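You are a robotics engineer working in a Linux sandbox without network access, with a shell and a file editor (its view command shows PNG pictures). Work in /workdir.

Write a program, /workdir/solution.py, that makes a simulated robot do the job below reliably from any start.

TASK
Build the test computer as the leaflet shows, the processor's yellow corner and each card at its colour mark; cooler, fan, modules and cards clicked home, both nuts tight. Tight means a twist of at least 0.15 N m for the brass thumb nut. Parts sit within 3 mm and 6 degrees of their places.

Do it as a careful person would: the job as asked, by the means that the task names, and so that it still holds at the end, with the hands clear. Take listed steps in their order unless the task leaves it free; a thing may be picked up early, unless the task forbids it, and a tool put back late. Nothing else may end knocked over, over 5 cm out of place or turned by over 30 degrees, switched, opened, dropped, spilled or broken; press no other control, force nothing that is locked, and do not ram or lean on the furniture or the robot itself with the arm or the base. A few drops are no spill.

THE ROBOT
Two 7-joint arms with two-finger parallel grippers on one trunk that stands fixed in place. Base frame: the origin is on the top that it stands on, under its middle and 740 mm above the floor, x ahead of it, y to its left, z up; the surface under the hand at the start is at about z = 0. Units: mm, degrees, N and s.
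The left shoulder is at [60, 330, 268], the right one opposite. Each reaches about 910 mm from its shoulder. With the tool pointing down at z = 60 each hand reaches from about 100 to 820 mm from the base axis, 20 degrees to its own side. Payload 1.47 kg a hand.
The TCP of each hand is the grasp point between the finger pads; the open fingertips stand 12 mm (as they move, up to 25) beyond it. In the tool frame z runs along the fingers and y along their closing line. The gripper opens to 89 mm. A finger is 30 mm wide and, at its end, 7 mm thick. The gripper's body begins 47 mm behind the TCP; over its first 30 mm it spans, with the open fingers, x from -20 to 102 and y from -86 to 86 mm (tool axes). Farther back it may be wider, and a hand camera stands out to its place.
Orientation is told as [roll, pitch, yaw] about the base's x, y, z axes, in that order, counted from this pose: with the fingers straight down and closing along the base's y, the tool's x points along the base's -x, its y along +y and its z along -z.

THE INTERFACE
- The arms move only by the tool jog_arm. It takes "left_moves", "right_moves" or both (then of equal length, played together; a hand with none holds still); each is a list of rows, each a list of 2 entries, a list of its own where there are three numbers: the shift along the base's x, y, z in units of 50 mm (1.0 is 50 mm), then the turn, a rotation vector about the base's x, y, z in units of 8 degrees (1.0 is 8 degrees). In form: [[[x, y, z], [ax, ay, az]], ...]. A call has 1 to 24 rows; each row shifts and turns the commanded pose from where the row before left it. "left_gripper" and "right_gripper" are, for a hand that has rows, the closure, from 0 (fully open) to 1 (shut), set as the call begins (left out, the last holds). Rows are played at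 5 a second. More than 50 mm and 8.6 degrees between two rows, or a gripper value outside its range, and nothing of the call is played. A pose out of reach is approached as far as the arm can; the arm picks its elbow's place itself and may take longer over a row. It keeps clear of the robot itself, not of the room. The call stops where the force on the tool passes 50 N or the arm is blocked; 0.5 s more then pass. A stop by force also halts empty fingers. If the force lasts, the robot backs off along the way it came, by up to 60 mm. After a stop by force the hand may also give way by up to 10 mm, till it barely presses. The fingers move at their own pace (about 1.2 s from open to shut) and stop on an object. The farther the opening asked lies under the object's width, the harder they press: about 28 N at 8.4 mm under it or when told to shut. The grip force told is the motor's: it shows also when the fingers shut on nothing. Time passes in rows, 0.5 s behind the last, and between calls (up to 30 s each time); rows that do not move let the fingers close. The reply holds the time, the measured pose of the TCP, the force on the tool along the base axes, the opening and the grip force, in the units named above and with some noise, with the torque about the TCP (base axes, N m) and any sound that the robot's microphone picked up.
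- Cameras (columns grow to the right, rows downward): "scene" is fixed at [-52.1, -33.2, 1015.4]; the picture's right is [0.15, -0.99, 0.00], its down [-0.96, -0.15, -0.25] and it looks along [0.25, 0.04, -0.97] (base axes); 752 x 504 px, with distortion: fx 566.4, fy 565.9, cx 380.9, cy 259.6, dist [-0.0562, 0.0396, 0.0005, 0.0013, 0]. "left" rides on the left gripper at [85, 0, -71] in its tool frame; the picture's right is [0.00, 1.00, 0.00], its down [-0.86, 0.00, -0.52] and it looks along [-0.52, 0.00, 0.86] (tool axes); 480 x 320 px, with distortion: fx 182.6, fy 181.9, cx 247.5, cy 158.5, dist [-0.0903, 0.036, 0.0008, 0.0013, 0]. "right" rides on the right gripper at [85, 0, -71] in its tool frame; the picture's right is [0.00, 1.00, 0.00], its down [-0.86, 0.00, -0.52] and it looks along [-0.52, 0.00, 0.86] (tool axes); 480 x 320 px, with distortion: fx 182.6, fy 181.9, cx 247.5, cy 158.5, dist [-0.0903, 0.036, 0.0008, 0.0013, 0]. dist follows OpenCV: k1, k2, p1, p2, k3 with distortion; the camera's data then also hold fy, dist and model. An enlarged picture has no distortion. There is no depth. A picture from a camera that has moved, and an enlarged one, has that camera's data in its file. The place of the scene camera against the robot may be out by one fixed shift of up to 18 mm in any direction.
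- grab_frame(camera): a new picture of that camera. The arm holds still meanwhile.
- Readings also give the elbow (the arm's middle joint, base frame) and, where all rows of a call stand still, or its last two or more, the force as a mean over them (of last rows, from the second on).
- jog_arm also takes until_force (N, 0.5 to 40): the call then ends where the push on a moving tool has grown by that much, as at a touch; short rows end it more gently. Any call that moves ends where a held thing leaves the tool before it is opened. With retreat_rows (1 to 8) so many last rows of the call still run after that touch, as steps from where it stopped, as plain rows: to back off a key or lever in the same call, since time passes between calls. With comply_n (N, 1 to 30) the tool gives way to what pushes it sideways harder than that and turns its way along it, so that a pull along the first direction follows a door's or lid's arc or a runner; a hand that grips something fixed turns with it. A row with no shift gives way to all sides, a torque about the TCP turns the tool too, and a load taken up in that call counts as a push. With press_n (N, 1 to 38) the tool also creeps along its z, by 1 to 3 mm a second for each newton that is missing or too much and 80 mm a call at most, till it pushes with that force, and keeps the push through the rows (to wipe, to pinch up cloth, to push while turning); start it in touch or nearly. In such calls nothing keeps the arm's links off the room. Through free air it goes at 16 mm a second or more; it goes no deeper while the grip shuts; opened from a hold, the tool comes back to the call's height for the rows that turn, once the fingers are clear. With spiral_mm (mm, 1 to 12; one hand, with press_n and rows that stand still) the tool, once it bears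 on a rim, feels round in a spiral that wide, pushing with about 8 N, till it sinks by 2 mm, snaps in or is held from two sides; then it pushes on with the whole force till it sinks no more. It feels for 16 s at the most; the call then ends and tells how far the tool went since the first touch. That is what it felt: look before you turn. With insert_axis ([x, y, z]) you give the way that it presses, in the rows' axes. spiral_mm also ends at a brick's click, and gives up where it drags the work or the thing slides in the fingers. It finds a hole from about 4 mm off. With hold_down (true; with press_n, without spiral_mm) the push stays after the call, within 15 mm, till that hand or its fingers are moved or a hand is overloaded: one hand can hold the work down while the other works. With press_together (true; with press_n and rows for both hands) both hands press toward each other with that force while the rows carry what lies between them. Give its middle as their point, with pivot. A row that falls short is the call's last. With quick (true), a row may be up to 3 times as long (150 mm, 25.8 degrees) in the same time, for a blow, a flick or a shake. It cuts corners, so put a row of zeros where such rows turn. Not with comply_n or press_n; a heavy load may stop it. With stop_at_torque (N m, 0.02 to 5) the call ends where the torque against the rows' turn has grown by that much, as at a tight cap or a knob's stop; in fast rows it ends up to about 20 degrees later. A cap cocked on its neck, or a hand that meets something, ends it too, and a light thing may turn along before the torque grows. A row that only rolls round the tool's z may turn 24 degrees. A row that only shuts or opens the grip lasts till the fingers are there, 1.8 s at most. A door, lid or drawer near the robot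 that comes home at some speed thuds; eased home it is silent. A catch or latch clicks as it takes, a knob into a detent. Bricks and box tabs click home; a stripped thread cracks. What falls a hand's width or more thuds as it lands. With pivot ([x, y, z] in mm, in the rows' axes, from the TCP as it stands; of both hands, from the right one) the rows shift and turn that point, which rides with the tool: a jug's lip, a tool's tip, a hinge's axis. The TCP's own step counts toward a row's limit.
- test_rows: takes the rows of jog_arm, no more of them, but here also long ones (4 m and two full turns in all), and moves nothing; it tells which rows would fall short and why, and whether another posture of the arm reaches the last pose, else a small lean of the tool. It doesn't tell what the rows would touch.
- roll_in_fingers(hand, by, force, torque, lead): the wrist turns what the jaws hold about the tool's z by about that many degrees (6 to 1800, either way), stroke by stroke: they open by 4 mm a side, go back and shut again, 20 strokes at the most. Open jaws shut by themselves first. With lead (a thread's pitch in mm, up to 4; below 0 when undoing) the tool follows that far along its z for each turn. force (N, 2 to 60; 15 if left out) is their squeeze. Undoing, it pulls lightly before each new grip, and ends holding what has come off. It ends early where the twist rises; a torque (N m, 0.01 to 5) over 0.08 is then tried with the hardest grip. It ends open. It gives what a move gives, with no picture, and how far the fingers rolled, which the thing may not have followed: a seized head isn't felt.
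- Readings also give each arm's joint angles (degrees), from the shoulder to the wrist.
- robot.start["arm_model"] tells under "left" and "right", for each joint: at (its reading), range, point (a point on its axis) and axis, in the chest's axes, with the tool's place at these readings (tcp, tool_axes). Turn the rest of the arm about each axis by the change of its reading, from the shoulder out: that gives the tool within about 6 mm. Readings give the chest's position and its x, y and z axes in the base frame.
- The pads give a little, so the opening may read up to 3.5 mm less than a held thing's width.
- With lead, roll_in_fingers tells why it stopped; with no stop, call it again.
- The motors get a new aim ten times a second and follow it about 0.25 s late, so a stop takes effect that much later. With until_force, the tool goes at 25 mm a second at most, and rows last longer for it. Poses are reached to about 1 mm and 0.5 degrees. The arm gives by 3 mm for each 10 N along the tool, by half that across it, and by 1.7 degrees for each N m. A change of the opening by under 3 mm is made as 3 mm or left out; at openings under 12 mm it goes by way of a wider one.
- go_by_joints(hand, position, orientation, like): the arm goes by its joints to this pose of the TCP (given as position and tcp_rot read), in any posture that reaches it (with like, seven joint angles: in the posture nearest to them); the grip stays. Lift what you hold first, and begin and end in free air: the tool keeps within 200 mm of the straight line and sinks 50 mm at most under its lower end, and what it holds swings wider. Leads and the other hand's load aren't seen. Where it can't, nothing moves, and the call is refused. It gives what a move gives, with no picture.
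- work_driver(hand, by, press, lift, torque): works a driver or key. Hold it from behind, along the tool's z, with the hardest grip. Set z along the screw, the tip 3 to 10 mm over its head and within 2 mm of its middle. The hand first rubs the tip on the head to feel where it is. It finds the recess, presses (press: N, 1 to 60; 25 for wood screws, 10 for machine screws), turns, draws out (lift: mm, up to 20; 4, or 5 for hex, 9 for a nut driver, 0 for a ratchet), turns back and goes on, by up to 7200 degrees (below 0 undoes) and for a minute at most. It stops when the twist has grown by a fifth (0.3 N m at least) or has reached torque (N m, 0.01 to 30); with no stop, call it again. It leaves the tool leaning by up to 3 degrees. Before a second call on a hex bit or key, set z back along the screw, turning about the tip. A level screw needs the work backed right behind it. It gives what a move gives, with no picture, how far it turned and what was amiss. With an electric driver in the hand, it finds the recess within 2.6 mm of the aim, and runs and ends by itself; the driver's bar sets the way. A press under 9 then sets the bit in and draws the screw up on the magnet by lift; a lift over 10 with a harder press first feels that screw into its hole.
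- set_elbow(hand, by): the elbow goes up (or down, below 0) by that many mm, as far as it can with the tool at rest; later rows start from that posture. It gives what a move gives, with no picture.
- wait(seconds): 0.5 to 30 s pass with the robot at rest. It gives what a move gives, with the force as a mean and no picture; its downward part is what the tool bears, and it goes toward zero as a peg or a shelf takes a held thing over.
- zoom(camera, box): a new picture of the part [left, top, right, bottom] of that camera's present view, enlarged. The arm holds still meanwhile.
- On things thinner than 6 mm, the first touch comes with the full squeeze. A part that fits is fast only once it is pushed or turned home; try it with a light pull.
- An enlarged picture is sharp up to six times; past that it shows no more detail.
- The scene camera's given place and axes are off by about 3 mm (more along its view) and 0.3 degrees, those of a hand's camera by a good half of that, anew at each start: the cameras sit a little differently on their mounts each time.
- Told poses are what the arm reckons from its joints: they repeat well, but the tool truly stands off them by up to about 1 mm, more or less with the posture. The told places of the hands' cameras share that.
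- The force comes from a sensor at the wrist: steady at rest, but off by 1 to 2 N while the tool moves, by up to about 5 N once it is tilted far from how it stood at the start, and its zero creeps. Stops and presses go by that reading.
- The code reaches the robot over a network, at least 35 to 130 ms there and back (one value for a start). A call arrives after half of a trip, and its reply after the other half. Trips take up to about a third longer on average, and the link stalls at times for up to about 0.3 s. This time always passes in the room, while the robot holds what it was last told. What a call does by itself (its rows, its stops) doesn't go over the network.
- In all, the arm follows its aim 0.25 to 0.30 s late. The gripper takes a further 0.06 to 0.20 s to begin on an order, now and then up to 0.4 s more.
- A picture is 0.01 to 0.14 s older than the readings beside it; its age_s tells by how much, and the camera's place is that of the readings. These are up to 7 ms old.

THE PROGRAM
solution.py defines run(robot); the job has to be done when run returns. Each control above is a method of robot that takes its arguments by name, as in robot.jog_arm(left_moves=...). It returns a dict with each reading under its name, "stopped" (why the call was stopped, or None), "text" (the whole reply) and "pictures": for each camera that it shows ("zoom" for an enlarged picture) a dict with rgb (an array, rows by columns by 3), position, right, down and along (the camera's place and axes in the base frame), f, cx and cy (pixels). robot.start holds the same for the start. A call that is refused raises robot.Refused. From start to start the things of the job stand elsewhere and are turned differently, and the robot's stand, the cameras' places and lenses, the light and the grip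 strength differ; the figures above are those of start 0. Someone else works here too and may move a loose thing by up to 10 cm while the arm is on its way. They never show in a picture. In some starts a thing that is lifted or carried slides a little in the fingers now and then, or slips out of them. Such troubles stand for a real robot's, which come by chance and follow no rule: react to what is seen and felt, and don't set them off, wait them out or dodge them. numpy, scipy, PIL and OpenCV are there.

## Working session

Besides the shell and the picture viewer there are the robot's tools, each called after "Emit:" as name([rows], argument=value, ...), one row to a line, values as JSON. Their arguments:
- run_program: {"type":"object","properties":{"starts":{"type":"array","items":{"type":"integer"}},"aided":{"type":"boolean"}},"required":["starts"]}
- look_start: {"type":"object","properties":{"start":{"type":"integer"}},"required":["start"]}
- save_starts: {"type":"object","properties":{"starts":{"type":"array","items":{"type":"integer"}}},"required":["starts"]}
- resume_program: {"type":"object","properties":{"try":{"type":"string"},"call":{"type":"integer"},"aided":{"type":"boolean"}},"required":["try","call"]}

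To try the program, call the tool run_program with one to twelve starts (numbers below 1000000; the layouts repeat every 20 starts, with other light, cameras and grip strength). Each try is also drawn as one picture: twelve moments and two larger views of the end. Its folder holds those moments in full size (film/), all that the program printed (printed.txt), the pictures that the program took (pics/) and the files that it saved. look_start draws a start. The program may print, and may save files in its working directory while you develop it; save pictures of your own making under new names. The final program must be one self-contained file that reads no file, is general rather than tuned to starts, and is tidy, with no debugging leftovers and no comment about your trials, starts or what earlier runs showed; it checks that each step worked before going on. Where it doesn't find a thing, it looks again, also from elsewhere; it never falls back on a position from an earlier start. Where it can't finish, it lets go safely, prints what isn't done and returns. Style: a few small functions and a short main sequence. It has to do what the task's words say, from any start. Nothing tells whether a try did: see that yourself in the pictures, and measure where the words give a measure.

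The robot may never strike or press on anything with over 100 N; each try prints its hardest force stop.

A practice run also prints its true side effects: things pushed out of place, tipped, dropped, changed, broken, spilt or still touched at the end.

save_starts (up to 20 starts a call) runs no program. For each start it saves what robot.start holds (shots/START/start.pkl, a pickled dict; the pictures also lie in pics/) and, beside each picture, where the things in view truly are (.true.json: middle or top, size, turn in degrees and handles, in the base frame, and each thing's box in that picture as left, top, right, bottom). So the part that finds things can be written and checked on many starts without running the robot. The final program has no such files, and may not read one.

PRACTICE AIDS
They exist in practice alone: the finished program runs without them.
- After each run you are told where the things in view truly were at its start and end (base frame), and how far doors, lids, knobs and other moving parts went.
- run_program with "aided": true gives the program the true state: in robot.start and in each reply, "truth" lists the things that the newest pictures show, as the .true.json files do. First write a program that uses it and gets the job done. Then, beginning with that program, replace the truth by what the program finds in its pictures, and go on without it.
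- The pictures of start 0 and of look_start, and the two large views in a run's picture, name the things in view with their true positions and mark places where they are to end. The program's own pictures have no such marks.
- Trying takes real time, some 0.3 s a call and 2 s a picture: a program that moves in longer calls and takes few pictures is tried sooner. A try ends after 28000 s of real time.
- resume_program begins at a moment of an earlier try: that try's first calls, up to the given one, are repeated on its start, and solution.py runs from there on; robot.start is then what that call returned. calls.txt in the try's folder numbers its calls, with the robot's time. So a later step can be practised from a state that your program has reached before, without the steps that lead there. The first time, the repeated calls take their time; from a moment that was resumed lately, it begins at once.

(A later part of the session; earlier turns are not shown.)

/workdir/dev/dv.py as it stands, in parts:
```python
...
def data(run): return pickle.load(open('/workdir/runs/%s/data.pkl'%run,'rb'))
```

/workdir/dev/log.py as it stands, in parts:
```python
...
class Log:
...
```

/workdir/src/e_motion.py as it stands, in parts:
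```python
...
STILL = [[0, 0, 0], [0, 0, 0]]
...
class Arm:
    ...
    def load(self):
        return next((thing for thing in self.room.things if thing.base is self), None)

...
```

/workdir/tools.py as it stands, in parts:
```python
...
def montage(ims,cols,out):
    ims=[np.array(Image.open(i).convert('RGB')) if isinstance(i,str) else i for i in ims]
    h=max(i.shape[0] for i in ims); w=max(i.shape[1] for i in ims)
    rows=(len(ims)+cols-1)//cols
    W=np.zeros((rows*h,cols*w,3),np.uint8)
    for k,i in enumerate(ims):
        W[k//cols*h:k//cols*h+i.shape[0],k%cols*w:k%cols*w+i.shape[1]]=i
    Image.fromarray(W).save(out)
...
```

```bash
cd /workdir && cat dev/log.py dev/truthroom.py dev/x5.py dev/dv.py dev/f1.py dev/sum.py dev/build.py dev/pq.sh dev/show.py; cat tools.py
```

```text
import pickle as _pk, time as _tm, traceback as _tb
np.set_printoptions(precision=2,suppress=True,linewidth=170)
_STD=('stops so far','clock','left_','right_','chest','head pan','left joints allow','right joints allow')
class Log:
    def __init__(s,robot): s._r=robot; s.start=robot.start; s.Refused=robot.Refused; s.n=0; s.truth=robot.start.get('truth')
    def __getattr__(s,name):
        def call(**k):
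            try: r=getattr(s._r,name)(**k)
            except s._r.Refused as e: print('  REFUSED',name,e); raise
            s.n+=1; _G['n']=s.n
            if r.get('truth'): s.truth=r['truth']
            side=k.get('hand') or ('left' if 'left_moves' in k else 'right' if 'right_moves' in k else None)
            if side:
                extra=[l for l in r['text'].split('\n') if l and not l.startswith(_STD)]
                o={a:b for a,b in k.items() if not a.endswith('_moves') and a not in('hand','position','orientation','like','insert_axis')}
                o={a.split('_')[-1]:(round(b,2) if isinstance(b,float) else b) for a,b in o.items()}
                print('  #%d %.0fs %s %s %s p%s r%s F%s g%.1f/%.0f %s %s'%(s.n,r['clock'],name[:3],side[0],o or '',r[side+'_position'],r[side+'_tcp_rot'],r[side+'_contact_force'],r[side+'_finger_gap'],r[side+'_grasp_force'],[round(x) for x in r[side+'_joint angles']] if name[0]!='j' else '',' | '.join(extra)[:400]))
            return r
        return call
_G={'n':0,'fits':[],'cp':{}}
_NAMES={id(v):k for k,v in globals().items() if isinstance(v,Shape)}
def _keep(v):
    if not hasattr(v,'_d'): v._d=dict(rgb=v.rgb.astype(np.uint8),f=v.f,cx=v.centre[0],cy=v.centre[1],camera=v.camera,hand=v.hand)
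    return v._d
_fit=fit
def fit(shape,views,guess,solids):
    pose,share=r=_fit(shape,views,guess,solids); D=inv(guess.pivot)@pose@inv(guess.pose)@guess.pivot; name=_NAMES.get(id(shape),'?')
    print('  fit#%d'%len(_G['fits']),name,'%.2f'%share,np.r_[D[:3,3],turn_between(np.eye(4),D)])
    _G['fits'].append(dict(name=name,n=_G['n'],prior=guess.pose,pivot=guess.pivot,pose=pose,share=share,doubt=guess.doubt,solids=solids,views=[_keep(v) for v in views]))
    return r
def _save(): _pk.dump(_G['fits'],open('fits.pkl','wb')); _pk.dump(_G['cp'],open('cp.pkl','wb'))
def _slim(start): return {k:({s:{a:b for a,b in p.items() if a!='rgb'} for s,p in v.items()} if k=='pictures' else v) for k,v in start.items()}
def checkpoint(room,key):
    nodes=room.things+room.arms
    plain=lambda o:{k:v for k,v in vars(o).items() if isinstance(v,(np.ndarray,bool,int,float,tuple))}
    _G['cp'][key]=_pk.loads(_pk.dumps(dict(n=_G['n'],start=_G['start'],nodes=[plain(o) for o in nodes],bases=[None if t.base is None else nodes.index(t.base) for t in room.things],room={'leaflet':room.leaflet})))
    print('  checkpoint',key,'call',_G['n'])
def make_room(robot):
    if 'CP' not in globals():
        _G['start']=_slim(robot.start); return Room(robot),False
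    now=robot.start; robot.start=_G['start']=CP['start']; room=Room(robot); robot.start=now; nodes=room.things+room.arms
    for o,d in zip(nodes,CP['nodes']): vars(o).update(d)
    for t,b in zip(room.things,CP['bases']): t.base=None if b is None else nodes[b]
    vars(room).update(CP['room']); robot.n=_G['n']=CP['n']
    return room,True

def note(*a): print('  *',*[np.round(x,2) if isinstance(x,float) else x for x in a])
def set_from_truth(room,truth):
    by={}
    for t in truth: by.setdefault(t['name'],[]).append(t)
    def flat(t,z=0,turn=0): return upright(*t['centre'][:2],z,t['yaw']+turn)
    room.chassis.place=flat(by['test computer chassis'][0]); room.holders[0].place=flat(by['chip holder'][0]); room.holders[1].place=flat(by['card holder'][0])
    for p,n,k,dz in ((room.parts[1],'processor cooler',0,14),(room.parts[2],'cooler fan',0,6),(room.parts[10],'brass thumb nut',0,7.5),(room.parts[11],'brass thumb nut',1,7.5)):
        if k>=len(by.get(n,[])): p.tilt=99; continue
        t=by[n][k]; P=flat(t,t['centre'][2]-dz); p.tilt=t['tilt']
        if np.abs(P[:3,3]-p.pose[:3,3]).max()>4 or n[0]=='b': p.set(P,None)
    far=max(apply(t.pose,t.shape.skin)[:,0].max() for t in room.things); room.put_leaflet(max(far+10,417))
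def truth_now(room):
    return room.robot.grab_frame(camera='scene')['truth']
NAMES={'processor':'processor','cooler':'processor cooler','fan':'cooler fan','regulator':'regulator module','memory':'memory module','red':'video card','blue':'sound card','green':'modem card','clamp':'clamp bar','nut':'brass thumb nut'}
D={'views':[],'truth':{}}
def snap(room,key,lost=None):
    for arm in room.arms: arm.park()
    D['truth'][key]=t=truth_now(room)
    for arm in room.arms:
        D['views'].append((key,arm.side,'wide',_keep(arm.look((300,-230*arm.chain.mirror,0),290))))
    return t
def close_ups(room,key,tag,c,hover=True):
    c=np.array(c,float)
    for arm in room.arms: D['views'].append((key,arm.side,tag+' far',_keep(arm.look(c,85))))
    if not hover: return
    best=max(((arm.posture_for([upright(*c[:2],170,yaw)@DOWN@frame((0,a,0)) for a in (-45,45)]),arm,yaw) for arm in room.arms for yaw in range(0,360,45)),key=lambda o:o[0][1])
    (posture,margin),arm,yaw=best; note('hover',tag,arm.side,yaw,margin)
    if margin<0: return
    P=upright(*c[:2],170,yaw)@DOWN
    arm.travel(posture,P@frame((0,-45,0)))
    for a in (-45,45):
        arm.glide(P@frame((0,a,0)),within=3); D['views'].append((key,arm.side,tag+' near',_keep(arm.look(c,40 if 'nut' in tag else 90))))
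    arm.park()
def nearest(t,part):
    return min((a for a in t if a['name']==NAMES[part.name.split()[0]]),key=lambda a:np.linalg.norm(np.array(a['centre'])-part.middle),default=None)
def look_again(room,part):
    lost=False
    for arm in room.arms:
        if arm.load() and not holds(arm,part): note('LOST at',arm.pose[:3,3]); part.set(part.pose,None); lost=True
        arm.rise()
    if part.base in room.arms: return
    key='again%d'%_G['n']; t=snap(room,key); a=nearest(t,part)
    note('now',a and (a['centre'],a['yaw'],a['tilt'],a['foot_top_z']),'was',part.middle)
    for b in t:
        o=[c for c in D['truth']['start'] if c['name']==b['name']]
        if 'holder' in b['name'] or 'chassis' in b['name']:
            if np.abs(np.array(b['centre'])-o[0]['centre']).max()>2: note('MOVED',b['name'],o[0]['centre'],b['centre'])
    if a is None: raise RuntimeError('not seen')
    if lost: close_ups(room,key,part.name,a['centre']); raise RuntimeError('lost')
    if np.linalg.norm(np.array(a['centre'])-part.middle)>8:
        note('MOVED'); close_ups(room,key,part.name,a['centre'],False)
        if a['tilt']>3 or part.kind.is_board: raise RuntimeError('tilted')
        part.set(upright(*a['centre'],a['yaw'])@frame(-part.shape.middle),None)
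def run(robot):
    robot=Log(robot)
    try:
        room,resumed=make_room(robot)
        for arm in room.arms: arm.calibrate()
        t=snap(room,'start'); seen=t+[a for a in robot.start['truth'] if not any(a['centre']==b['centre'] for b in t)]
        set_from_truth(room,seen); D['truth']['start']=seen; D['start']=_G['start']
        for k,thing in enumerate(room.things[:3]):
            for arm in room.arms:
                if k==0 or k==1+(arm.side=='left'): D['views'].append(('start',arm.side,thing.name,_keep(arm.look(thing.middle*(1,1,.3),170))))
        for part in room.parts:
            if part.base is None: close_ups(room,'start',part.name,nearest(seen,part)['centre'],abs(getattr(part,'tilt',0))>2)
        skip=set()
        for k,part in enumerate(room.parts):
            if k in skip or getattr(part,'tilt',0)>3 and k>9: continue
            print('==',part.name); snap(room,k); checkpoint(room,k)
            try: install(room,part)
            except (Trouble,RuntimeError) as e:
                print(repr(e)); skip|={0:{1,2},1:{2},9:{10,11}}.get(k,set())
                if part.base in room.arms: break
        snap(room,'end')
    except Exception: _tb.print_exc()
    _pk.dump(D,open('data.pkl','wb')); _save(); print(' '*3000+'.')
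import sys,glob,pickle,time,json
sys.path[:0]=['/workdir']
exec(''.join(open(p).read() for p in sorted(glob.glob('/workdir/src/[a-z]_*.py'))))
from tools import montage
np.set_printoptions(precision=2,suppress=True,linewidth=170)
def camof(p):
    C=frame(p['position']); C[:3,:3]=np.c_[p['right'],p['down'],p['along']]; return C
def delta(A,B):
    D=inv(A)@B; return np.r_[D[:3,3],turn_between(np.eye(4),D)]
def draw(v,items,scale=2,solids=[]):
    im=cv2.resize(v.rgb.astype(np.uint8),None,fx=scale,fy=scale,interpolation=cv2.INTER_CUBIC)
    for shape,pose in items:
        P,n,s=v.edges(shape,pose,solids)
        if not len(P): continue
        u=v.project(apply(pose,P)); m,f=v.nearest_edges(u,n,s,1.5)
        for a,mm,ff in zip(u,m,f):
            cv2.circle(im,tuple(np.round((a+.5)*scale-.5).astype(int).tolist()),1,(0,255,0) if ff and abs(mm)<.5 else (255,255,0) if ff and abs(mm)<1 else (255,0,255),-1)
    return im
def shape_of(n): return globals()[n]
def guess_of(f): return Guess(f['prior'],f['pivot'],f['doubt'])
def viewof(d): return View(d,d['camera'],d['hand'])
def fits(run): return pickle.load(open(glob.glob('/workdir/runs/%s/fits.pkl'%run)[0],'rb'))
class _R:
    class Refused(Exception): pass
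def room_at(run,key):
    CP=pickle.load(open('/workdir/runs/%s/cp.pkl'%run,'rb'))[key]
    r=_R(); r.start=CP['start']; room=Room(r); nodes=room.things+room.arms
    for o,d in zip(nodes,CP['nodes']): vars(o).update(d)
    for t,b in zip(room.things,CP['bases']): t.base=None if b is None else nodes[b]
    vars(room).update(CP['room']); return room
def data(run): return pickle.load(open('/workdir/runs/%s/data.pkl'%run,'rb'))
from dv import *
SH={'nut':NUT,'fan':FAN,'coo':COOLER,'pro':PROCESSOR,'cla':BAR}
TN={'nut':'brass thumb nut','fan':'cooler fan','coo':'processor cooler','pro':'processor','cla':'clamp bar'}
ims=[]; rng=np.random.default_rng(1)
for run in sys.argv[1:]:
  D=data(run)
  for k,side,t,d in D['views']:
    if 'far' not in t or 'nut' in t: continue
    v=viewof(d); T=[a for a in D['truth'][k] if a['name']==TN[t[:3]]]
    a=min(T,key=lambda a:np.linalg.norm(v.project(np.array(a['centre']))-(240,160)))
    if np.linalg.norm(v.project(np.array(a['centre']))-(240,160))>50: continue
    sh=SH[t[:3]]; c=np.array(a['centre'])+rng.normal(size=3)*4; t0=time.time()
    P=list(likely_poses(sh,v,c,15)); t1=time.time()
    M=[fit(sh,[v],Guess(p,p@frame(sh.middle),(2,2,6,7,7,7)),[]) for p in P]; m=max(M,key=lambda m:m.merit)
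    print(run[-2:],str(k)[:8],side[0],t[:7],'true',a['tilt'],'got %.0f'%tilt_of(m.pose),'share %.2f'%m.share,apply(m.pose,sh.middle)-a['centre'],'%.1f %.1f'%(t1-t0,time.time()-t1),' '.join('%.0f:%.0f'%(tilt_of(x.pose),x.merit) for x in [max(M[i:i+4],key=lambda m:m.merit) for i in range(0,24,4)]))
    im=draw(v,[(sh,m.pose)],2)[200:440,360:600].copy(); ims.append(im)
montage(ims[:32],8,'v/a.png')
import sys,re,glob
pre=sys.argv[1] if len(sys.argv)>1 else sorted(glob.glob('runs/*'))[-1][5:8]
for d in sorted(glob.glob('runs/%s*'%pre)):
    print('#####',d); out=''; side=''
    for l in open(d+'/printed.txt'):
        l=re.sub(r"stops so far: \d+, the hardest at \d+ N( \| )?","",l.rstrip("\n")); t=l.strip()
        if t in('','.') or t.startswith('checkpoint'): continue
        if l.startswith('=='): out+='\n'+l[3:].replace('memory module','mem')[:7]+':'; side=''; continue
        m=re.match(r'fit#(\d+) (\w+) ([\d.]+) \[(.*)\]',t)
        if m:
            v=[float(x) for x in m[4].split()]; big=max(map(abs,v))
            out+=' %s%d'%(m[2][0]+m[2][-1].lower(),round(100*float(m[3])))+('(#%s %s)'%(m[1],','.join('%.0f'%x for x in v)) if big>4.5 or float(m[3])<.5 else ''); continue
        m=re.match(r'#(\d+) (\d+)s (\w+) (\w) (.*)',t)
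        if m:
            if "'gripper': 1.0" in t: r=re.search(r' r\[(.*?)\]',t)[1].split(','); out+=' [%s p%.0f g%s]'%(m[4],float(r[1]),re.search(r' g([\d.]+)',t)[1])
            ex=re.split(r' g[\d.]+/\d+ ?(?:\[[^\]]*\])? ?',t)[-1].strip()
            ex=re.sub(r'stopped in row \d+ \(\w+ hand\): the force on the tool changed by as much[^|]*','' if "'force': 4" in t else 'TOUCH',ex).replace('heard: snap','').strip(' |')
            if ex: out+=' <#%s %s>'%(m[1],ex[:170])
            continue
        if t.startswith('* truth') and len(t)<140: continue
        t=re.sub(r'\s+',' ',t); t=re.sub(r'(\d\.\d)\d+',r'\1',t).replace(', ',',')
        if t.startswith('* press'): t=t[:t.index(']')+1]
        out+=' '+(t[2:] if t.startswith('*') else '\n   !! '+t)[:400]
    print(out[:3800])
import sys,glob,pickle,base64,zlib
parts=sorted(glob.glob('/workdir/src/[a-y]_*.py')); args=sys.argv[1:]
text=''.join(open(p).read() for p in parts)
if '--resume' in args:
    i=args.index('--resume'); run,key=args[i+1:i+3]; del args[i:i+3]
    cps=pickle.load(open('/workdir/runs/%s/cp.pkl'%run,'rb')); cp=cps[int(key) if key.isdigit() else key]
    text+='\nimport pickle,base64,zlib\nCP=pickle.loads(zlib.decompress(base64.b64decode(%r)))\n'%base64.b64encode(zlib.compress(pickle.dumps(cp))).decode()
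    print('resume at call',cp['n'])
for extra in args: text+='\n\n'+open(extra).read()
open('/workdir/solution.py','w').write(text)
print(len(text.splitlines()),'lines')
#!/bin/bash
R=${1:-$(ls runs | tail -1)}; dev/pr.sh $R "${2:-.}" ${3:-260} | grep -v "go_\|force: 6\|gripper\|checkpoint" | grep -v "jog [rl]  p.*F\[-\?[01]\.[0-9],-\?[01]\.[0-9],-\?[01]\.[0-9]\] g[0-9./]*  $"
from dv import *
F=fits(sys.argv[1]); ims=[]; args=sys.argv[2:]; refit='refit' in args; scale=2 if 'big' in args else 1
for k in [int(a) for a in args if a.lstrip('-').isdigit()]:
    f=F[k]; V=[viewof(d) for d in f['views']]; sh=shape_of(f['name']); pose=f['pose']
    if refit: pose,q=fit(sh,V,guess_of(f),f['solids'])[:2]; print(k,f['name'],q,delta(f['prior'],pose))
    for v in V:
        im=draw(v,[(sh,pose)],scale,f['solids']); cv2.putText(im,'%d %s'%(k,f['name']),(3,14),0,.5,(255,255,0),1); ims.append(im)
montage(ims,min(len(ims),3 if scale==1 else 2),'v/a.png')
import numpy as np, cv2, json, pickle, glob
from PIL import Image
def load(png):
    c=json.load(open(png[:-4]+'.json'))
    c={k:(np.array(v,float) if isinstance(v,list) else v) for k,v in c.items()}
    c['rgb']=np.array(Image.open(png).convert('RGB'))
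    return c
def project(c,P):
    P=np.asarray(P,float)-c['position']
    z=P@c['along']; x=P@c['right']/z; y=P@c['down']/z
    if c.get('dist') is not None:
        k1,k2,p1,p2,k3=c['dist']; r=x*x+y*y; g=1+k1*r+k2*r*r+k3*r**3
        x,y=x*g+2*p1*x*y+p2*(r+2*x*x), y*g+p1*(r+2*y*y)+2*p2*x*y
    return np.stack([c['f']*x+c['cx'],c.get('fy',c['f'])*y+c['cy']],-1)
def ray(c,uv):
    uv=np.asarray(uv,float)
    x=(uv[...,0]-c['cx'])/c['f']; y=(uv[...,1]-c['cy'])/c.get('fy',c['f'])
    if c.get('dist') is not None:
        k1,k2,p1,p2,k3=c['dist']; x0,y0=x,y
        for _ in range(10):
            r=x*x+y*y; g=1+k1*r+k2*r*r+k3*r**3
            x,y=(x0-2*p1*x*y-p2*(r+2*x*x))/g,(y0-p1*(r+2*y*y)-2*p2*x*y)/g
    d=x[...,None]*c['right']+y[...,None]*c['down']+c['along']
    return d/np.linalg.norm(d,axis=-1,keepdims=True)
def plane_view(c,origin,ex,ey,xr,yr,res):
    xs=np.arange(xr[0],xr[1],res); ys=np.arange(yr[1],yr[0],-res)
    P=np.asarray(origin,float)+xs[None,:,None]*np.asarray(ex,float)+ys[:,None,None]*np.asarray(ey,float)
    uv=project(c,P).astype(np.float32)
    return cv2.remap(c['rgb'],uv[...,0],uv[...,1],cv2.INTER_CUBIC)
def montage(ims,cols,out):
    ims=[np.array(Image.open(i).convert('RGB')) if isinstance(i,str) else i for i in ims]
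    h=max(i.shape[0] for i in ims); w=max(i.shape[1] for i in ims)
    rows=(len(ims)+cols-1)//cols
    W=np.zeros((rows*h,cols*w,3),np.uint8)
    for k,i in enumerate(ims):
        W[k//cols*h:k//cols*h+i.shape[0],k%cols*w:k%cols*w+i.shape[1]]=i
    Image.fromarray(W).save(out)
def mosaic(S,M,origin,ex,ey,xr,yr,res,out=None,grid=10,view=None):
    """Best-resolution mosaic of a plane given in the frame M, with ticks."""
    xs=np.arange(xr[0],xr[1],res); ys=np.arange(yr[1],yr[0],-res)
    P=np.asarray(origin,float)+xs[None,:,None]*np.asarray(ex,float)+ys[:,None,None]*np.asarray(ey,float)
    P=P@M[:3,:3].T+M[:3,3]; n=M[:3,:3]@np.cross(ex,ey)
    best=np.full(P.shape[:2],-9.); im=np.zeros(P.shape[:2]+(3,),np.uint8)
    for c in S:
        if view is not None and c['v'] not in view: continue
        uv=project(c,P).astype(np.float32); d=c['position']-P; L=np.linalg.norm(d,axis=-1)
        sc=np.abs(d@n)/L+c['f']*1e-4
        h,w=c['rgb'].shape[:2]
        ok=(uv[...,0]>1)&(uv[...,0]<w-2)&(uv[...,1]>1)&(uv[...,1]<h-2)&(sc>best)&(d@c['along']<0)
        if ok.any(): im[ok]=cv2.remap(c['rgb'],uv[...,0],uv[...,1],cv2.INTER_CUBIC)[ok]; best[ok]=sc[ok]
    if grid:
        for x in np.arange(np.ceil(xr[0]/grid)*grid,xr[1],grid):
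            u=int(round((x-xr[0])/res))
            if u>=im.shape[1]: continue
            if (x/grid)%2==0: cv2.putText(im,'%g'%x,(u+2,12),0,0.4,(255,255,0),1)
            for y in np.arange(np.ceil(yr[0]/grid)*grid,yr[1],grid):
                v=int(round((yr[1]-y)/res)); cv2.drawMarker(im,(u,v),(255,0,255),cv2.MARKER_CROSS,3,1)
        for y in np.arange(np.ceil(yr[0]/grid)*grid,yr[1],grid):
            if (y/grid)%2==0: cv2.putText(im,'%g'%y,(1,int(round((yr[1]-y)/res))-2),0,0.4,(255,255,0),1)
    if out: Image.fromarray(im).save(out)
    return im
```

```bash
cd /workdir && cat > dev/g0.py <<'E'
from dv import *
ims=[]
for run in ['030_start40','030_start44','030_start45']:
    D=data(run)
    print(run,[(k,s[0],t) for k,s,t,d in D['views'] if k=='start'])
    for k,s,t,d in D['views']:
        if k=='start' and t in('wide',): ims.append(d['rgb'])
    ims.append([d['rgb'] for k,s,t,d in D['views'] if t=='chip holder'][0])
montage(ims,3,'v/a.png')
print(D['truth']['start'][:3])
E
cd dev && python3 g0.py && mv v/a.png ../v/a.png 2>/dev/null; cd ..; PYTHONPATH=$PYTHONPATH:dev python3 dev/g0.py | cut -c1-900
```

```text
030_start40 [('start', 'r', 'wide'), ('start', 'l', 'wide'), ('start', 'r', 'chassis'), ('start', 'l', 'chassis'), ('start', 'r', 'chip holder'), ('start', 'l', 'card holder'), ('start', 'r', 'cooler far'), ('start', 'l', 'cooler far'), ('start', 'r', 'fan far'), ('start', 'l', 'fan far'), ('start', 'r', 'nut 1 far'), ('start', 'l', 'nut 1 far'), ('start', 'r', 'nut 1 near'), ('start', 'r', 'nut 1 near'), ('start', 'r', 'nut 2 far'), ('start', 'l', 'nut 2 far')]
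030_start44 [('start', 'r', 'wide'), ('start', 'l', 'wide'), ('start', 'r', 'chassis'), ('start', 'l', 'chassis'), ('start', 'r', 'chip holder'), ('start', 'l', 'card holder'), ('start', 'r', 'cooler far'), ('start', 'l', 'cooler far'), ('start', 'r', 'cooler near'), ('start', 'r', 'cooler near'), ('start', 'r', 'nut 1 far'), ('start', 'l', 'nut 1 far')]
030_start45 [('start', 'r', 'wide'), ('start', 'l', 'wide'), ('start', 'r', 'chassis'), ('start', 'l', 'chassis'), ('start', 'r', 'chip holder'), ('start', 'l', 'card holder'), ('start', 'r', 'nut 1 far'), ('start', 'l', 'nut 1 far')]
030_start40 [('start', 'r', 'wide'), ('start', 'l', 'wide'), ('start', 'r', 'chassis'), ('start', 'l', 'chassis'), ('start', 'r', 'chip holder'), ('start', 'l', 'card holder'), ('start', 'r', 'cooler far'), ('start', 'l', 'cooler far'), ('start', 'r', 'fan far'), ('start', 'l', 'fan far'), ('start', 'r', 'nut 1 far'), ('start', 'l', 'nut 1 far'), ('start', 'r', 'nut 1 near'), ('start', 'r', 'nut 1 near'), ('start', 'r', 'nut 2 far'), ('start', 'l', 'nut 2 far')]
030_start44 [('start', 'r', 'wide'), ('start', 'l', 'wide'), ('start', 'r', 'chassis'), ('start', 'l', 'chassis'), ('start', 'r', 'chip holder'), ('start', 'l', 'card holder'), ('start', 'r', 'cooler far'), ('start', 'l', 'cooler far'), ('start', 'r', 'cooler near'), ('start', 'r', 'cooler near'), ('start', 'r', 'nut 1 far'), ('start', 'l', 'nut 1 far')]
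030_start45 [('start', 'r', 'wide'), ('start', 'l', 'wide'), ('start', 'r', 'chassis'), ('start', 'l', 'chassis'), ('start', 'r', 'chip holder'), ('start', 'l', 'card holder'), ('start', 'r', 'nut 1 far'), ('start', 'l', 'nut 1 far')]
[{'name': 'test computer chassis', 'centre': [292.0, 73.0, 59.0], 'size': [284.0, 210.0, 118.0], 'yaw': -88.0, 'tilt': 0, 'foot_top_z': [0.0, 118.0]}, {'name': 'processor', 'centre': [275.0, -145.0, 22.0], 'size': [45.0, 45.0, 5.0], 'yaw': -90.0, 'tilt': 0, 'foot_top_z': [20.0, 25.0]}, {'name': 'clamp bar', 'centre': [313.0, 280.0, 23.0], 'size': [162.0, 14.0, 8.0], 'yaw': -1.0, 'tilt': 0, 'foot_top_z': [19.0, 27.0]}]Traceback (most recent call last):
  File "/workdir/dev/g0.py", line 9, in <module>
    montage(ims,3,'v/a.png')
    ~~~~~~~^^^^^^^^^^^^^^^^^
  File "/workdir/tools.py", line 37, in montage
    Image.fromarray(W).save(out)
    ~~~~~~~~~~~~~~~~~~~~~~~^^^^^
    fp = builtins.open(filename, "w+b")
FileNotFoundError: [Errno 2] No such file or directory: 'v/a.png'
```

View /workdir/start0/pics/000_scene.png

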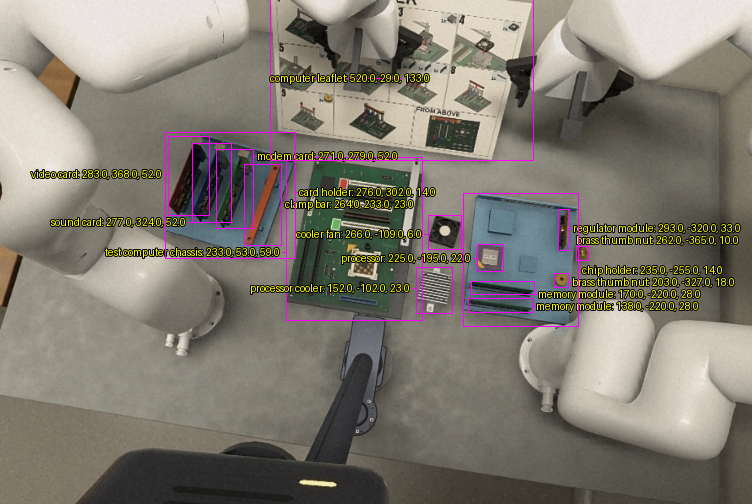

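View /workdir/v/a.png

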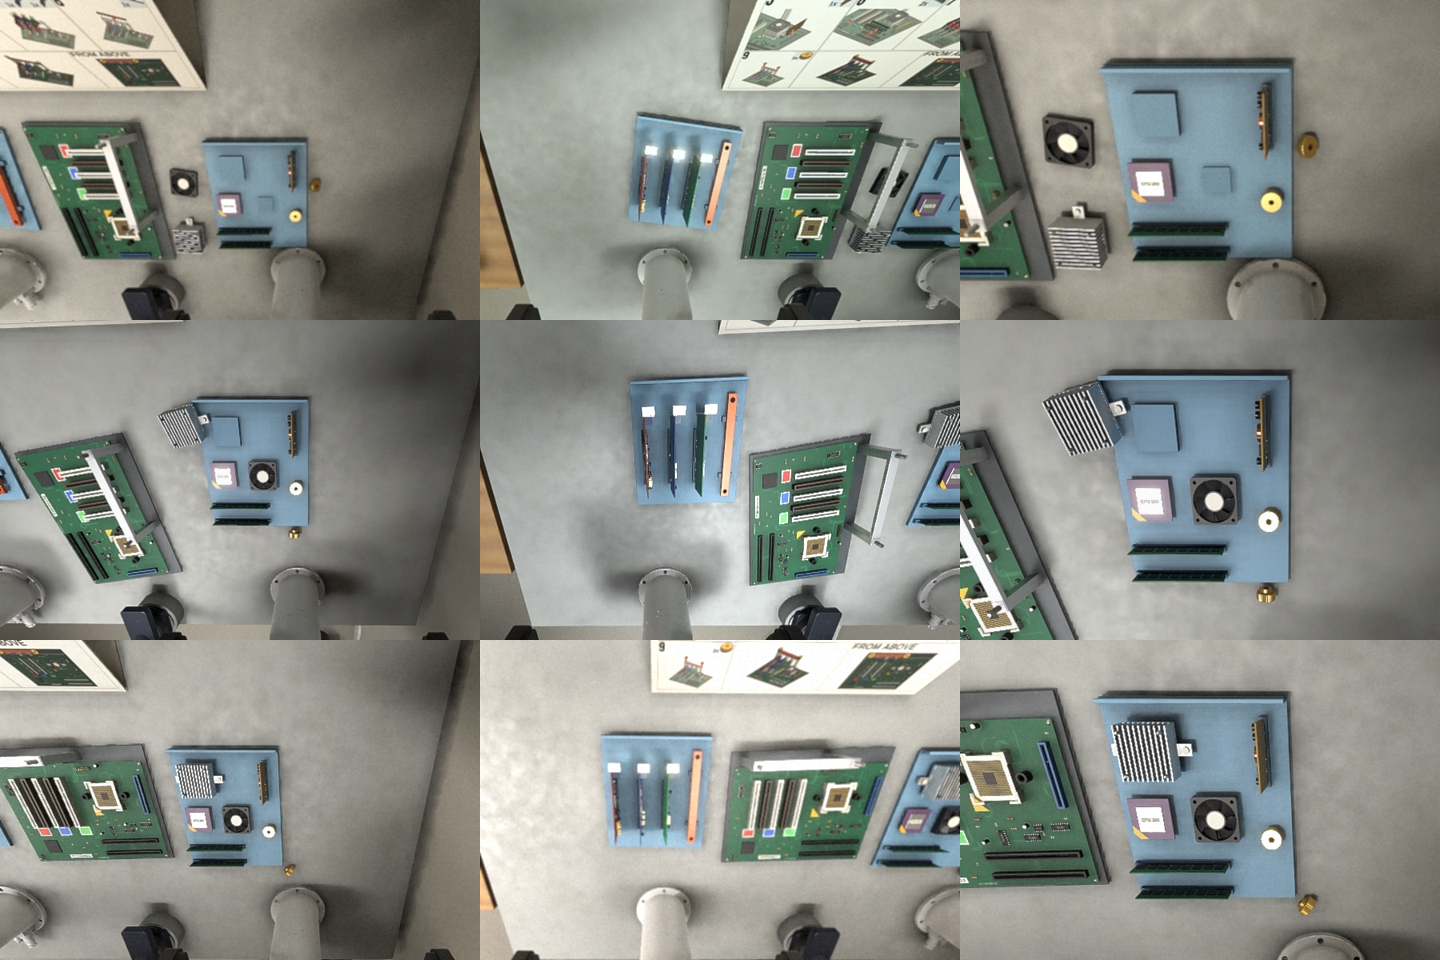

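```bash
cd /workdir && cat dev/y1.py dev/t6.py; ls runs | tail -12; grep -v "^$" runs/031*/printed.txt | cut -c1-260 | head -40; grep -n "rol " runs/030_start45/printed.txt | cut -c1-420; python3 - <<'E'
import json,pickle,numpy as np
for s in range(20):
    T={}
    for c in ('scene','left','right'):
        import glob
        for f in glob.glob(f'shots/{s}/pics/*{c}*.true.json'):
            d=json.load(open(f)); d=d if isinstance(d,list) else d.get('things',d)
            for t in d: T[(t['name'],tuple(t['centre']))]=t
    o=[]
    for t in T.values():
        n=t['name']
        if 'nut' in n or 'leaflet' in n or 'holder' in n or 'chassis' in n or (('cooler' in n) and (t['tilt']>0 or t['foot_top_z'][0]<5)): o.append('%s(%d,%d,%d y%d t%d)'%(n.split()[-1][:4] if 'holder' not in n else n[:4],*t['centre'],t['yaw'],t['tilt']))
    print(s,' '.join(sorted(o)))
st=pickle.load(open('shots/0/start.pkl','rb')); print(st['arm_model']['right']['range'])
E
```

```text
def run(robot):
    robot=Log(robot); s='right'
    def J(rows,**k): return robot.jog_arm(**{s+'_moves':[[list(np.array(r[:3])/50),[0,0,(r[3] if len(r)>3 else 0)/8]] for r in rows]+[STILL]*2},**k)
    J([(0,0,-1)]*3)
    for R in (1,2):
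        a=np.linspace(0,2*np.pi,9); P=np.r_[[[0,0]],np.c_[np.cos(a),np.sin(a)]*R,[[0,0]]]
        J([(*d,0) for d in np.diff(P,axis=0)])
        J([(0,0,-1)]*3)
    J([(0,0,-1)]*3)
    J([(0,0,1)]*4)
    J([(0,0,0,-20)]*6)
    J([(0,0,1)]*5)
    J([(0,0,1)]*5)
    J([(0,0,1)]*5)
    print(' '*3000+'.')
from dv import *
room=room_at(sys.argv[1],int(sys.argv[2])); part=room.parts[int(sys.argv[2])]
print('part',part.pose[:3,3],round(yaw_of(part.pose)),'seat',room.seats(part)[0][:3,3],round(yaw_of(room.seats(part)[0])),'leaflet',room.leaflet[0][0,3])
def why(arm,poses):
    p,m=arm.posture_for(poses)
    if p is None or m<-900: return 'unreach'
    j=p[None]; worst=(99,'')
    for n,pose in enumerate(poses):
        j,_=arm.chain.solve(pose,j,10); c=arm.chain; b=c.balls(j); links=(c.owner>0)&(c.owner<6); o=room.other(arm)
        T={'own':c.own_clearance(b)[0]-15,'J%d'%(1+np.minimum(j-c.limits[:,0],c.limits[:,1]-j).argmin()):3*(c.slack(j)[0]-4),'other':ball_gaps(b,c.radii,o.chain.balls(o.joints[None]),c.radii)[0]-15,'wall':(b[0,:,1]-c.radii).min()-WALL_Y,'bent':2*min(j[0,3]-35,j[0,5]-15)}
        for nm,s in zip(('table','stand','leaf','chas'),[TABLE,STAND,room.leaflet]+room.solids()[:1]): T[nm]=(distance_to([s],b[:,links])-c.radii[links]).min()-10
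        k=min(T,key=T.get); worst=min(worst,(T[k],k+str(n)))
    return '%.0f %s'%worst
for grip in list(part.kind.grips())[::int(sys.argv[3]) if len(sys.argv)>3 else 1]:
    out=[]
    for pose in (part.pose, *room.seats(part)[:2]):
        tool=pose@grip
        out.append('| %5.1f '%room.hand_room(tool,part.kind.width+10,part)+' '.join('%-11s'%why(arm,[above(tool,part,pose),raised(tool,50),tool]) for arm in room.arms))
    print('%4d %3d'%(round(yaw_of(grip@DOWN)),round(tilt_of(grip@DOWN)*np.sign(-grip[2,0]))),*out)
027_start26
028_start40
028_start44
029_start40
030_start40
030_start41
030_start42
030_start43
030_start44
030_start45
031_start44
032_start45
  #1 557s jog r  p[367.6, -15.6, 149.3] r[-0.3, -0.1, 129.0] F[-2.2, -2.3, 5.8] g23.2/28  
  #2 560s jog r  p[368.0, -15.8, 149.0] r[-0.2, 0.0, 129.0] F[-2.1, -2.5, 6.2] g23.2/28  
  #3 562s jog r  p[368.2, -15.9, 148.7] r[-0.4, -0.1, 129.0] F[-2.8, -3.1, 10.7] g23.2/28  
  #4 565s jog r  p[368.3, -16.0, 148.6] r[-0.4, 0.0, 128.9] F[-1.8, -3.5, 9.1] g23.2/28  
  #5 566s jog r  p[368.4, -15.9, 148.4] r[-0.4, 0.0, 128.9] F[-3.1, -5.4, 14.2] g23.2/28  
  #6 568s jog r  p[368.6, -15.8, 147.0] r[-0.3, 0.0, 129.0] F[-4.9, -7.3, 17.6] g22.9/28  
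  #7 570s jog r  p[368.4, -15.9, 146.9] r[-0.4, 0.0, 128.9] F[-2.4, -4.6, 11.2] g22.9/28  
  #8 574s jog r  p[365.2, -16.0, 140.6] r[-0.1, 0.6, 9.4] F[-5.0, -1.5, 0.2] g22.9/28  
  #9 576s jog r  p[365.2, -15.9, 140.6] r[-0.3, 0.6, 9.4] F[-1.9, 1.7, -12.7] g22.9/28  
  #10 578s jog r  p[364.2, -15.7, 142.7] r[-0.4, 0.8, 9.5] F[-5.5, 1.9, -17.6] g22.9/28  
  #11 580s jog r  p[363.9, -15.7, 147.9] r[-0.4, 0.8, 9.5] F[-4.7, 1.4, -17.5] g22.9/28  
                                                                                                                                                                                                                                                                    
436:  #439 717s rol l {'by': 1300, 'force': 15, 'torque': 0.25, 'lead': 1} p[378.1, 195.8, 145.9] r[0.2, 0.1, -39.4] F[0.4, 0.4, -0.2] g36.0/0 [75, -27, -51, 148, -27, 53, -175] fingers rolled: 1210.0 | strokes: 7
437:  #440 778s rol l {'by': 1300, 'force': 15, 'torque': 0.25, 'lead': 1} p[377.9, 196.0, 142.2] r[1.0, 0.3, -49.9] F[0.4, 0.4, -0.1] g35.3/0 [89, -37, -63, 147, -40, 59, -175] fingers rolled: 910.0 | strokes: 6
438:  #441 832s rol l {'by': 1300, 'force': 15, 'torque': 0.25, 'lead': 1} p[378.5, 195.7, 140.0] r[-0.3, -0.1, 168.8] F[0.3, 0.4, 0.1] g35.3/0 [34, -17, -11, 149, -4, 47, 15] fingers rolled: 558.0 | strokes: 6 | stopped: the twist at the wrist rose to the torque asked for
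0 card(276,302,14 y-98 t0) chas(233,53,59 y180 t0) chip(235,-255,14 y-90 t0) cool(152,-102,23 y177 t0) fan(266,-109,6 y81 t0) leaf(520,29,133 y-90 t0) nut(203,-327,18 y90 t0) nut(262,-365,10 y131 t44)
1 card(257,355,14 y-101 t0) chas(226,115,59 y2 t0) chip(285,-205,14 y-90 t0) fan(266,-64,6 y-158 t0) leaf(566,62,133 y-87 t0) nut(253,-277,18 y90 t0) nut(302,-312,10 y16 t44)
2 card(362,300,14 y-100 t0) chas(333,66,59 y-179 t0) chip(333,-280,14 y-91 t0) cool(312,-102,23 y-22 t0) leaf(629,-110,133 y-88 t0) nut(244,-350,18 y89 t0) nut(300,-351,18 y89 t0)
3 card(353,314,14 y-112 t0) chas(267,17,59 y156 t0) chip(346,-258,14 y-87 t0) leaf(610,14,133 y-88 t0) nut(296,-333,18 y-97 t0) nut(363,-362,10 y-175 t51)
4 card(368,294,14 y-88 t0) chas(232,54,59 y-171 t0) chip(330,-258,14 y-90 t0) cool(400,-144,28 y-78 t15) leaf(627,48,133 y-88 t0) nut(206,-325,11 y-93 t90) nut(298,-330,18 y90 t0)
5 card(317,350,14 y-91 t0) chas(292,73,59 y-88 t0) chip(285,-205,14 y-90 t0) leaf(572,146,133 y-90 t0) nut(166,-312,11 y140 t90) nut(253,-277,18 y90 t0)
6 card(321,346,14 y-94 t0) chas(206,74,59 y-89 t0) chip(286,-219,14 y-92 t0) leaf(572,55,133 y-93 t0) nut(196,-287,18 y88 t0) nut(252,-289,18 y88 t0)
7 card(252,390,14 y-94 t0) chas(199,128,59 y-179 t0) chip(295,-161,14 y-87 t0) leaf(566,136,133 y-87 t0) nut(210,-237,18 y93 t0) nut(274,-247,18 y36 t0)
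8 chas(194,29,59 y-87 t0) chip(243,-256,14 y-90 t0) leaf(518,34,133 y-89 t0) nut(320,-359,11 y11 t53)
9 card(369,204,14 y-83 t0) chas(241,-71,59 y91 t0) chip(334,-358,14 y-98 t0) leaf(613,-118,133 y-84 t0) nut(292,-425,18 y82 t0) nut(421,-395,18 y3 t0)
10 card(373,307,14 y-104 t0) chas(301,25,59 y167 t0) chip(336,-251,14 y-94 t0) leaf(617,22,133 y-93 t0) nut(251,-372,8 y72 t180)
11 card(317,311,14 y-77 t0) chas(343,6,59 y-95 t0) chip(335,-255,14 y-90 t0) leaf(618,2,133 y-85 t0) nut(254,-364,11 y179 t90) nut(303,-327,18 y90 t0)
12 card(239,397,14 y-100 t0) chas(196,111,59 y-90 t0) chip(283,-177,14 y-99 t0) fan(352,-14,6 y-85 t0) leaf(562,121,133 y-90 t0) nut(185,-234,18 y81 t0) nut(227,-253,18 y-20 t0)
13 card(316,359,14 y-99 t0) chas(245,77,59 y-26 t0) chip(268,-212,14 y-100 t0) leaf(564,64,133 y-93 t0) nut(169,-268,18 y80 t0) nut(224,-277,18 y80 t0)
14 card(335,360,14 y-81 t0) chas(330,65,59 y-81 t0) chip(285,-205,14 y-90 t0) leaf(580,70,133 y-90 t0) nut(213,-290,18 y-18 t0) nut(318,-309,9 y-171 t22)
15 card(331,302,14 y-84 t0) chas(306,13,59 y-88 t0) chip(334,-269,14 y-90 t0) leaf(615,-26,133 y-89 t0) nut(247,-342,18 y90 t0) nut(292,-342,18 y-57 t0)
16 card(324,311,14 y-78 t0) chas(331,23,59 y24 t0) chip(335,-255,14 y-90 t0) leaf(619,54,133 y-91 t0) nut(303,-327,18 y90 t0) nut(372,-359,11 y-11 t54)
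17 card(250,314,14 y-93 t0) chas(227,46,59 y164 t0) chip(282,-256,14 y-92 t0) leaf(567,-4,133 y-89 t0) nut(243,-359,10 y-115 t50) nut(328,-362,11 y159 t50)
18 card(372,311,14 y-104 t0) chas(264,16,59 y153 t0) chip(332,-258,14 y-87 t0) leaf(613,53,133 y-89 t0) nut(216,-358,10 y-170 t44) nut(455,-358,8 y-146 t0)
19 card(326,310,14 y-87 t0) chas(303,21,59 y-162 t0) chip(345,-261,14 y-86 t0) leaf(609,6,133 y-87 t0) nut(262,-339,18 y94 t0) nut(393,-368,11 y-179 t90)
[[-175.0, 175.0], [-116.0, 118.0], [-175.0, 175.0], [-3.0, 181.0], [-175.0, 175.0], [-95.0, 178.0], [-175.0, 175.0]]
```

```bash
cd /workdir && sed -n 420,445p runs/030_start45/printed.txt | cut -c1-330; grep -h -B4 "rol " runs/0[12]*/printed.txt | cut -c1-300 | grep "go_\|rol " | head -30; ls runs/030_start45; ls runs/030_start45/film; grep -n "roll" runs/030_start45/calls.txt | cut -c1-300
```

```text
  * touch 8.65
nut 1: it did not go in
  #426 637s jog l  p[377.2, 197.4, 168.2] r[0.1, -0.2, -88.6] F[-0.2, 0.2, -0.4] g23.4/28  
  #427 638s jog l  p[377.2, 197.4, 176.1] r[0.1, -0.2, -88.6] F[0.1, 0.3, -0.3] g23.4/28  
  #428 640s go_ l  p[377.0, 197.4, 176.0] r[0.1, -0.2, -88.6] F[0.1, 0.2, -0.3] g23.4/28 [22, -21, 0, 147, 0, 54, 114] 
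  #429 641s jog l  p[352.8, 196.7, 175.8] r[0.1, -0.2, -88.6] F[-0.3, 0.8, -0.4] g23.4/28  
  #431 642s jog l  p[402.5, 198.4, 175.8] r[0.1, -0.2, -88.6] F[-0.2, 0.1, -0.3] g23.4/28  
  fit#74 CHASSIS 0.76 [ 0.26 -0.1  -0.04  0.   -0.   -0.05]
  fit#75 NUT 0.68 [-0.23  0.01  0.05 -0.01 -0.38  0.  ]
  #434 644s jog l  p[377.2, 197.1, 175.6] r[0.1, -0.2, -88.6] F[0.0, 0.4, -0.5] g23.4/28  
  #435 645s jog l {'force': 8} p[377.5, 197.2, 161.1] r[0.1, -0.2, -88.6] F[0.1, 0.1, -0.1] g23.4/28  
  fit#76 NUT 0.85 [ 0.14 -0.01  0.05  0.01  0.05  0.  ]
  fit#77 CHASSIS 0.78 [-0.04  0.07 -0.02  0.   -0.   -0.02]
  #437 647s jog l {'force': 6} p[377.3, 197.5, 153.4] r[0.1, -0.2, -88.6] F[-0.1, 0.5, -0.2] g23.4/28  
  #438 649s jog l {'force': 4} p[378.1, 196.0, 146.8] r[0.1, -0.4, -88.7] F[0.8, -2.6, -1.0] g23.4/28  stopped in row 6 (left hand): the force on the tool changed by as much as was asked; the commanded pose now lies on the row's line, as far along as the tool got
  * touch 7.31
  #439 717s rol l {'by': 1300, 'force': 15, 'torque': 0.25, 'lead': 1} p[378.1, 195.8, 145.9] r[0.2, 0.1, -39.4] F[0.4, 0.4, -0.2] g36.0/0 [75, -27, -51, 148, -27, 53, -175] fingers rolled: 1210.0 | strokes: 7
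  #440 778s rol l {'by': 1300, 'force': 15, 'torque': 0.25, 'lead': 1} p[377.9, 196.0, 142.2] r[1.0, 0.3, -49.9] F[0.4, 0.4, -0.1] g35.3/0 [89, -37, -63, 147, -40, 59, -175] fingers rolled: 910.0 | strokes: 6
  #441 832s rol l {'by': 1300, 'force': 15, 'torque': 0.25, 'lead': 1} p[378.5, 195.7, 140.0] r[-0.3, -0.1, 168.8] F[0.3, 0.4, 0.1] g35.3/0 [34, -17, -11, 149, -4, 47, 15] fingers rolled: 558.0 | strokes: 6 | stopped: the twist at the wrist rose to the torque asked for
  #442 833s jog l {'gripper': 0.64} p[378.5, 195.7, 140.0] r[-0.3, -0.1, 168.8] F[0.2, 0.3, 0.1] g31.8/0  
  #443 835s jog l  p[379.1, 195.5, 160.1] r[-0.3, -0.1, 168.8] F[0.2, 0.2, -0.2] g31.8/0  
  #444 836s jog l  p[378.8, 195.4, 168.1] r[-0.3, -0.1, 168.8] F[0.5, 0.4, -0.1] g31.8/0  
  fit#78 NUT 0.62 [-0.23  1.15 -0.25  0.12 -0.05 -0.01]
  * check [-0.22  1.16 -0.25] [-0.05 -0.12 -0.01]
  #446 838s go_ l  p[415.9, 279.2, 337.6] r[0.0, -0.1, 175.3] F[0.4, 0.2, -0.1] g31.8/0 [14, -23, -5, 122, -2, 82, 5] 
  #447 839s go_ l  p[344.7, 350.4, 500.2] r[0.0, 0.3, 179.9] F[0.3, 0.1, 0.3] g31.8/0 [-4, -27, 0, 96, 0, 110, -4] 
  #344 562s rol l {'by': 720, 'force': 15, 'torque': 0.25, 'lead': 1} p[402.0, 197.4, 140.6] r[-0.2, -0.8, 8.5] F[0.4, -0.3, -0.5] g35.5/0 [26, -13, -5, 146, -2, 46, -149] fingers rolled: 720.0 | strokes: 5
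  #345 612s rol l {'by': 720, 'force': 15, 'torque': 0.25, 'lead': 1} p[402.4, 197.7, 138.5] r[-0.9, -0.6, 8.0] F[0.2, -0.2, -0.5] g35.5/0 [28, -13, -7, 147, -2, 45, -150] fingers rolled: 720.0 | strokes: 5
  #346 661s rol l {'by': 720, 'force': 15, 'torque': 0.25, 'lead': 1} p[401.7, 197.7, 137.3] r[-1.2, -0.6, 7.9] F[0.1, -0.2, -0.8] g35.5/0 [29, -13, -8, 147, -2, 45, -150] fingers rolled: 720.0 | strokes: 5
  #1 683s rol l {'by': 360, 'force': 15, 'torque': 0.25, 'lead': 1} p[401.8, 197.7, 137.4] r[1.5, -0.5, -146.5] F[-0.2, -0.1, -0.8] g36.0/0 [5, -13, 15, 147, 7, 45, 49] fingers rolled: 27.0 | strokes: 2 | stopped: the twist at the wrist rose to the torque asked for
  #3 695s rol l {'by': 360, 'force': 15, 'torque': 0.25, 'lead': 1} p[401.7, 197.6, 137.3] r[1.0, -0.5, -149.8] F[0.0, -0.2, -0.6] g35.2/0 [6, -13, 15, 146, 6, 46, 46] fingers rolled: 1.0 | strokes: 2 | stopped: the twist at the wrist rose to the torque asked for
  #5 707s rol l {'by': 360, 'force': 15, 'torque': 0.25, 'lead': 1} p[401.9, 197.5, 137.1] r[0.7, -0.5, -154.4] F[-0.1, -0.1, -0.8] g35.2/0 [6, -12, 14, 146, 6, 46, 42] fingers rolled: 1.0 | strokes: 2 | stopped: the twist at the wrist rose to the torque asked for
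calls.txt
cp.pkl
data.pkl
film
film.png
fits.pkl
pics
printed.txt
solution.py
00_0s.png
01_27s.png
02_75s.png
03_111s.png
04_157s.png
05_230s.png
06_306s.png
07_435s.png
08_504s.png
09_568s.png
10_778s.png
11_839s.png
439:439 717.2 s roll_in_fingers
440:440 777.9 s roll_in_fingers
441:441 832.0 s roll_in_fingers
```

```bash
cd /workdir
cat > dev/y3.py <<'E'
def run(robot):
    robot=Log(robot); s='left'
    def J(rows,**k):
        r=robot.jog_arm(**{s+'_moves':[[list(np.array(r[:3])/50),[0,0,(r[3] if len(r)>3 else 0)/8]] for r in rows]+[STILL]*2},**k); print('   T',r[s+'_wrist_torque'],r[s+'_joint angles'][6]); return r
    def R(by): robot.roll_in_fingers(hand=s,by=by,force=15,torque=.25,lead=1)
    R(100); J([(0,0,0,20)]*5)
    R(150); J([(0,0,0,15)]*10)
    R(300); R(300); 
    J([(0,0,0,0)]*2)
    for k in range(3):
        J([(0,0,0,20)]*5,left_gripper=.64)
        J([(0,0,0,0)]*5+[(0,0,-.03,-10)]*10,left_gripper=1,stop_at_torque=.2)
        J([(0,0,0,0)]*3,left_gripper=.64)
    print(' '*3000+'.')
E
python3 dev/build.py dev/log.py dev/y3.py
```

```text
1118 lines
```

Emit:
resume_program(try="030_start45", call=438, aided=true)

```text
start 45: the program ran to its end; ended at 694 s after 16 calls; force stops 0; side effects: none; picture: runs/033_start45/film.png
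truly, at the start (base frame, mm): test computer chassis middle [292.0, 73.0, 59.0], turned -88.0 degrees; processor middle [275.0, -145.0, 22.0], turned -90.0 degrees; clamp bar middle [313.0, 280.0, 23.0], turned -1.0 degrees; processor cooler middle [347.0, -160.0, 35.0], turned -90.0 degrees; cooler fan middle [275.0, -217.0, 20.0], turned -90.0 degrees; regulator module middle [343.0, -270.0, 33.0], turned -90.0 degrees; memory module middle [220.0, -170.0, 28.0], turned -90.0 degrees; memory module middle [188.0, -170.0, 28.0], turned -90.0 degrees; video card middle [315.0, 416.0, 52.0], turned -91.0 degrees; sound card middle [314.0, 371.0, 52.0], turned -91.0 degrees; modem card middle [314.0, 326.0, 52.0], turned -91.0 degrees; brass thumb nut middle [253.0, -277.0, 18.0], turned 90.0 degrees; chip holder middle [285.0, -205.0, 14.0], turned -90.0 degrees; computer leaflet middle [572.0, 146.0, 133.0], turned -90.0 degrees; card holder middle [317.0, 350.0, 14.0], turned -91.0 degrees
truly, at the end (base frame, mm): test computer chassis middle [291.0, 73.0, 59.0], turned -88.0 degrees; processor middle [318.0, 17.0, 26.0], turned -88.0 degrees; clamp bar middle [380.0, 123.0, 102.0], turned -88.0 degrees; processor cooler middle [318.0, 18.0, 42.0], turned -88.0 degrees; cooler fan middle [318.0, 18.0, 65.0], turned -88.0 degrees; regulator module middle [320.0, -44.0, 39.0], turned -88.0 degrees; memory module middle [232.0, 1.0, 33.0], turned -88.0 degrees; memory module middle [208.0, 0.0, 32.0], turned -88.0 degrees; video card middle [316.0, 162.0, 59.0], turned -88.0 degrees; sound card middle [317.0, 122.0, 59.0], turned -88.0 degrees; modem card middle [318.0, 81.0, 59.0], turned -88.0 degrees; brass thumb nut middle [166.0, -312.0, 11.0], turned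 140.0 degrees; brass thumb nut middle [406.0, 207.0, 12.0], turned -152.0 degrees; computer leaflet middle [572.0, 146.0, 133.0], turned -90.0 degrees; card holder middle [317.0, 350.0, 14.0], turned -91.0 degrees; chip holder middle [285.0, -205.0, 14.0], turned -90.0 degrees
                                                                                                                                                                                                                                                                                                                                                                                                                                                                                                                                                                                                                                                                                                                                                                                                                                                                                                                                                                                                                                                                                                                                                                                                                                                                                                                                                                                                                                                                                                                                                                                                                                                                                                                                                                                                                                                                                                                                                                                                                                                                                                                                                                                                         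                                                                                                                                                                                                                                                                                                                                                                                         .
```

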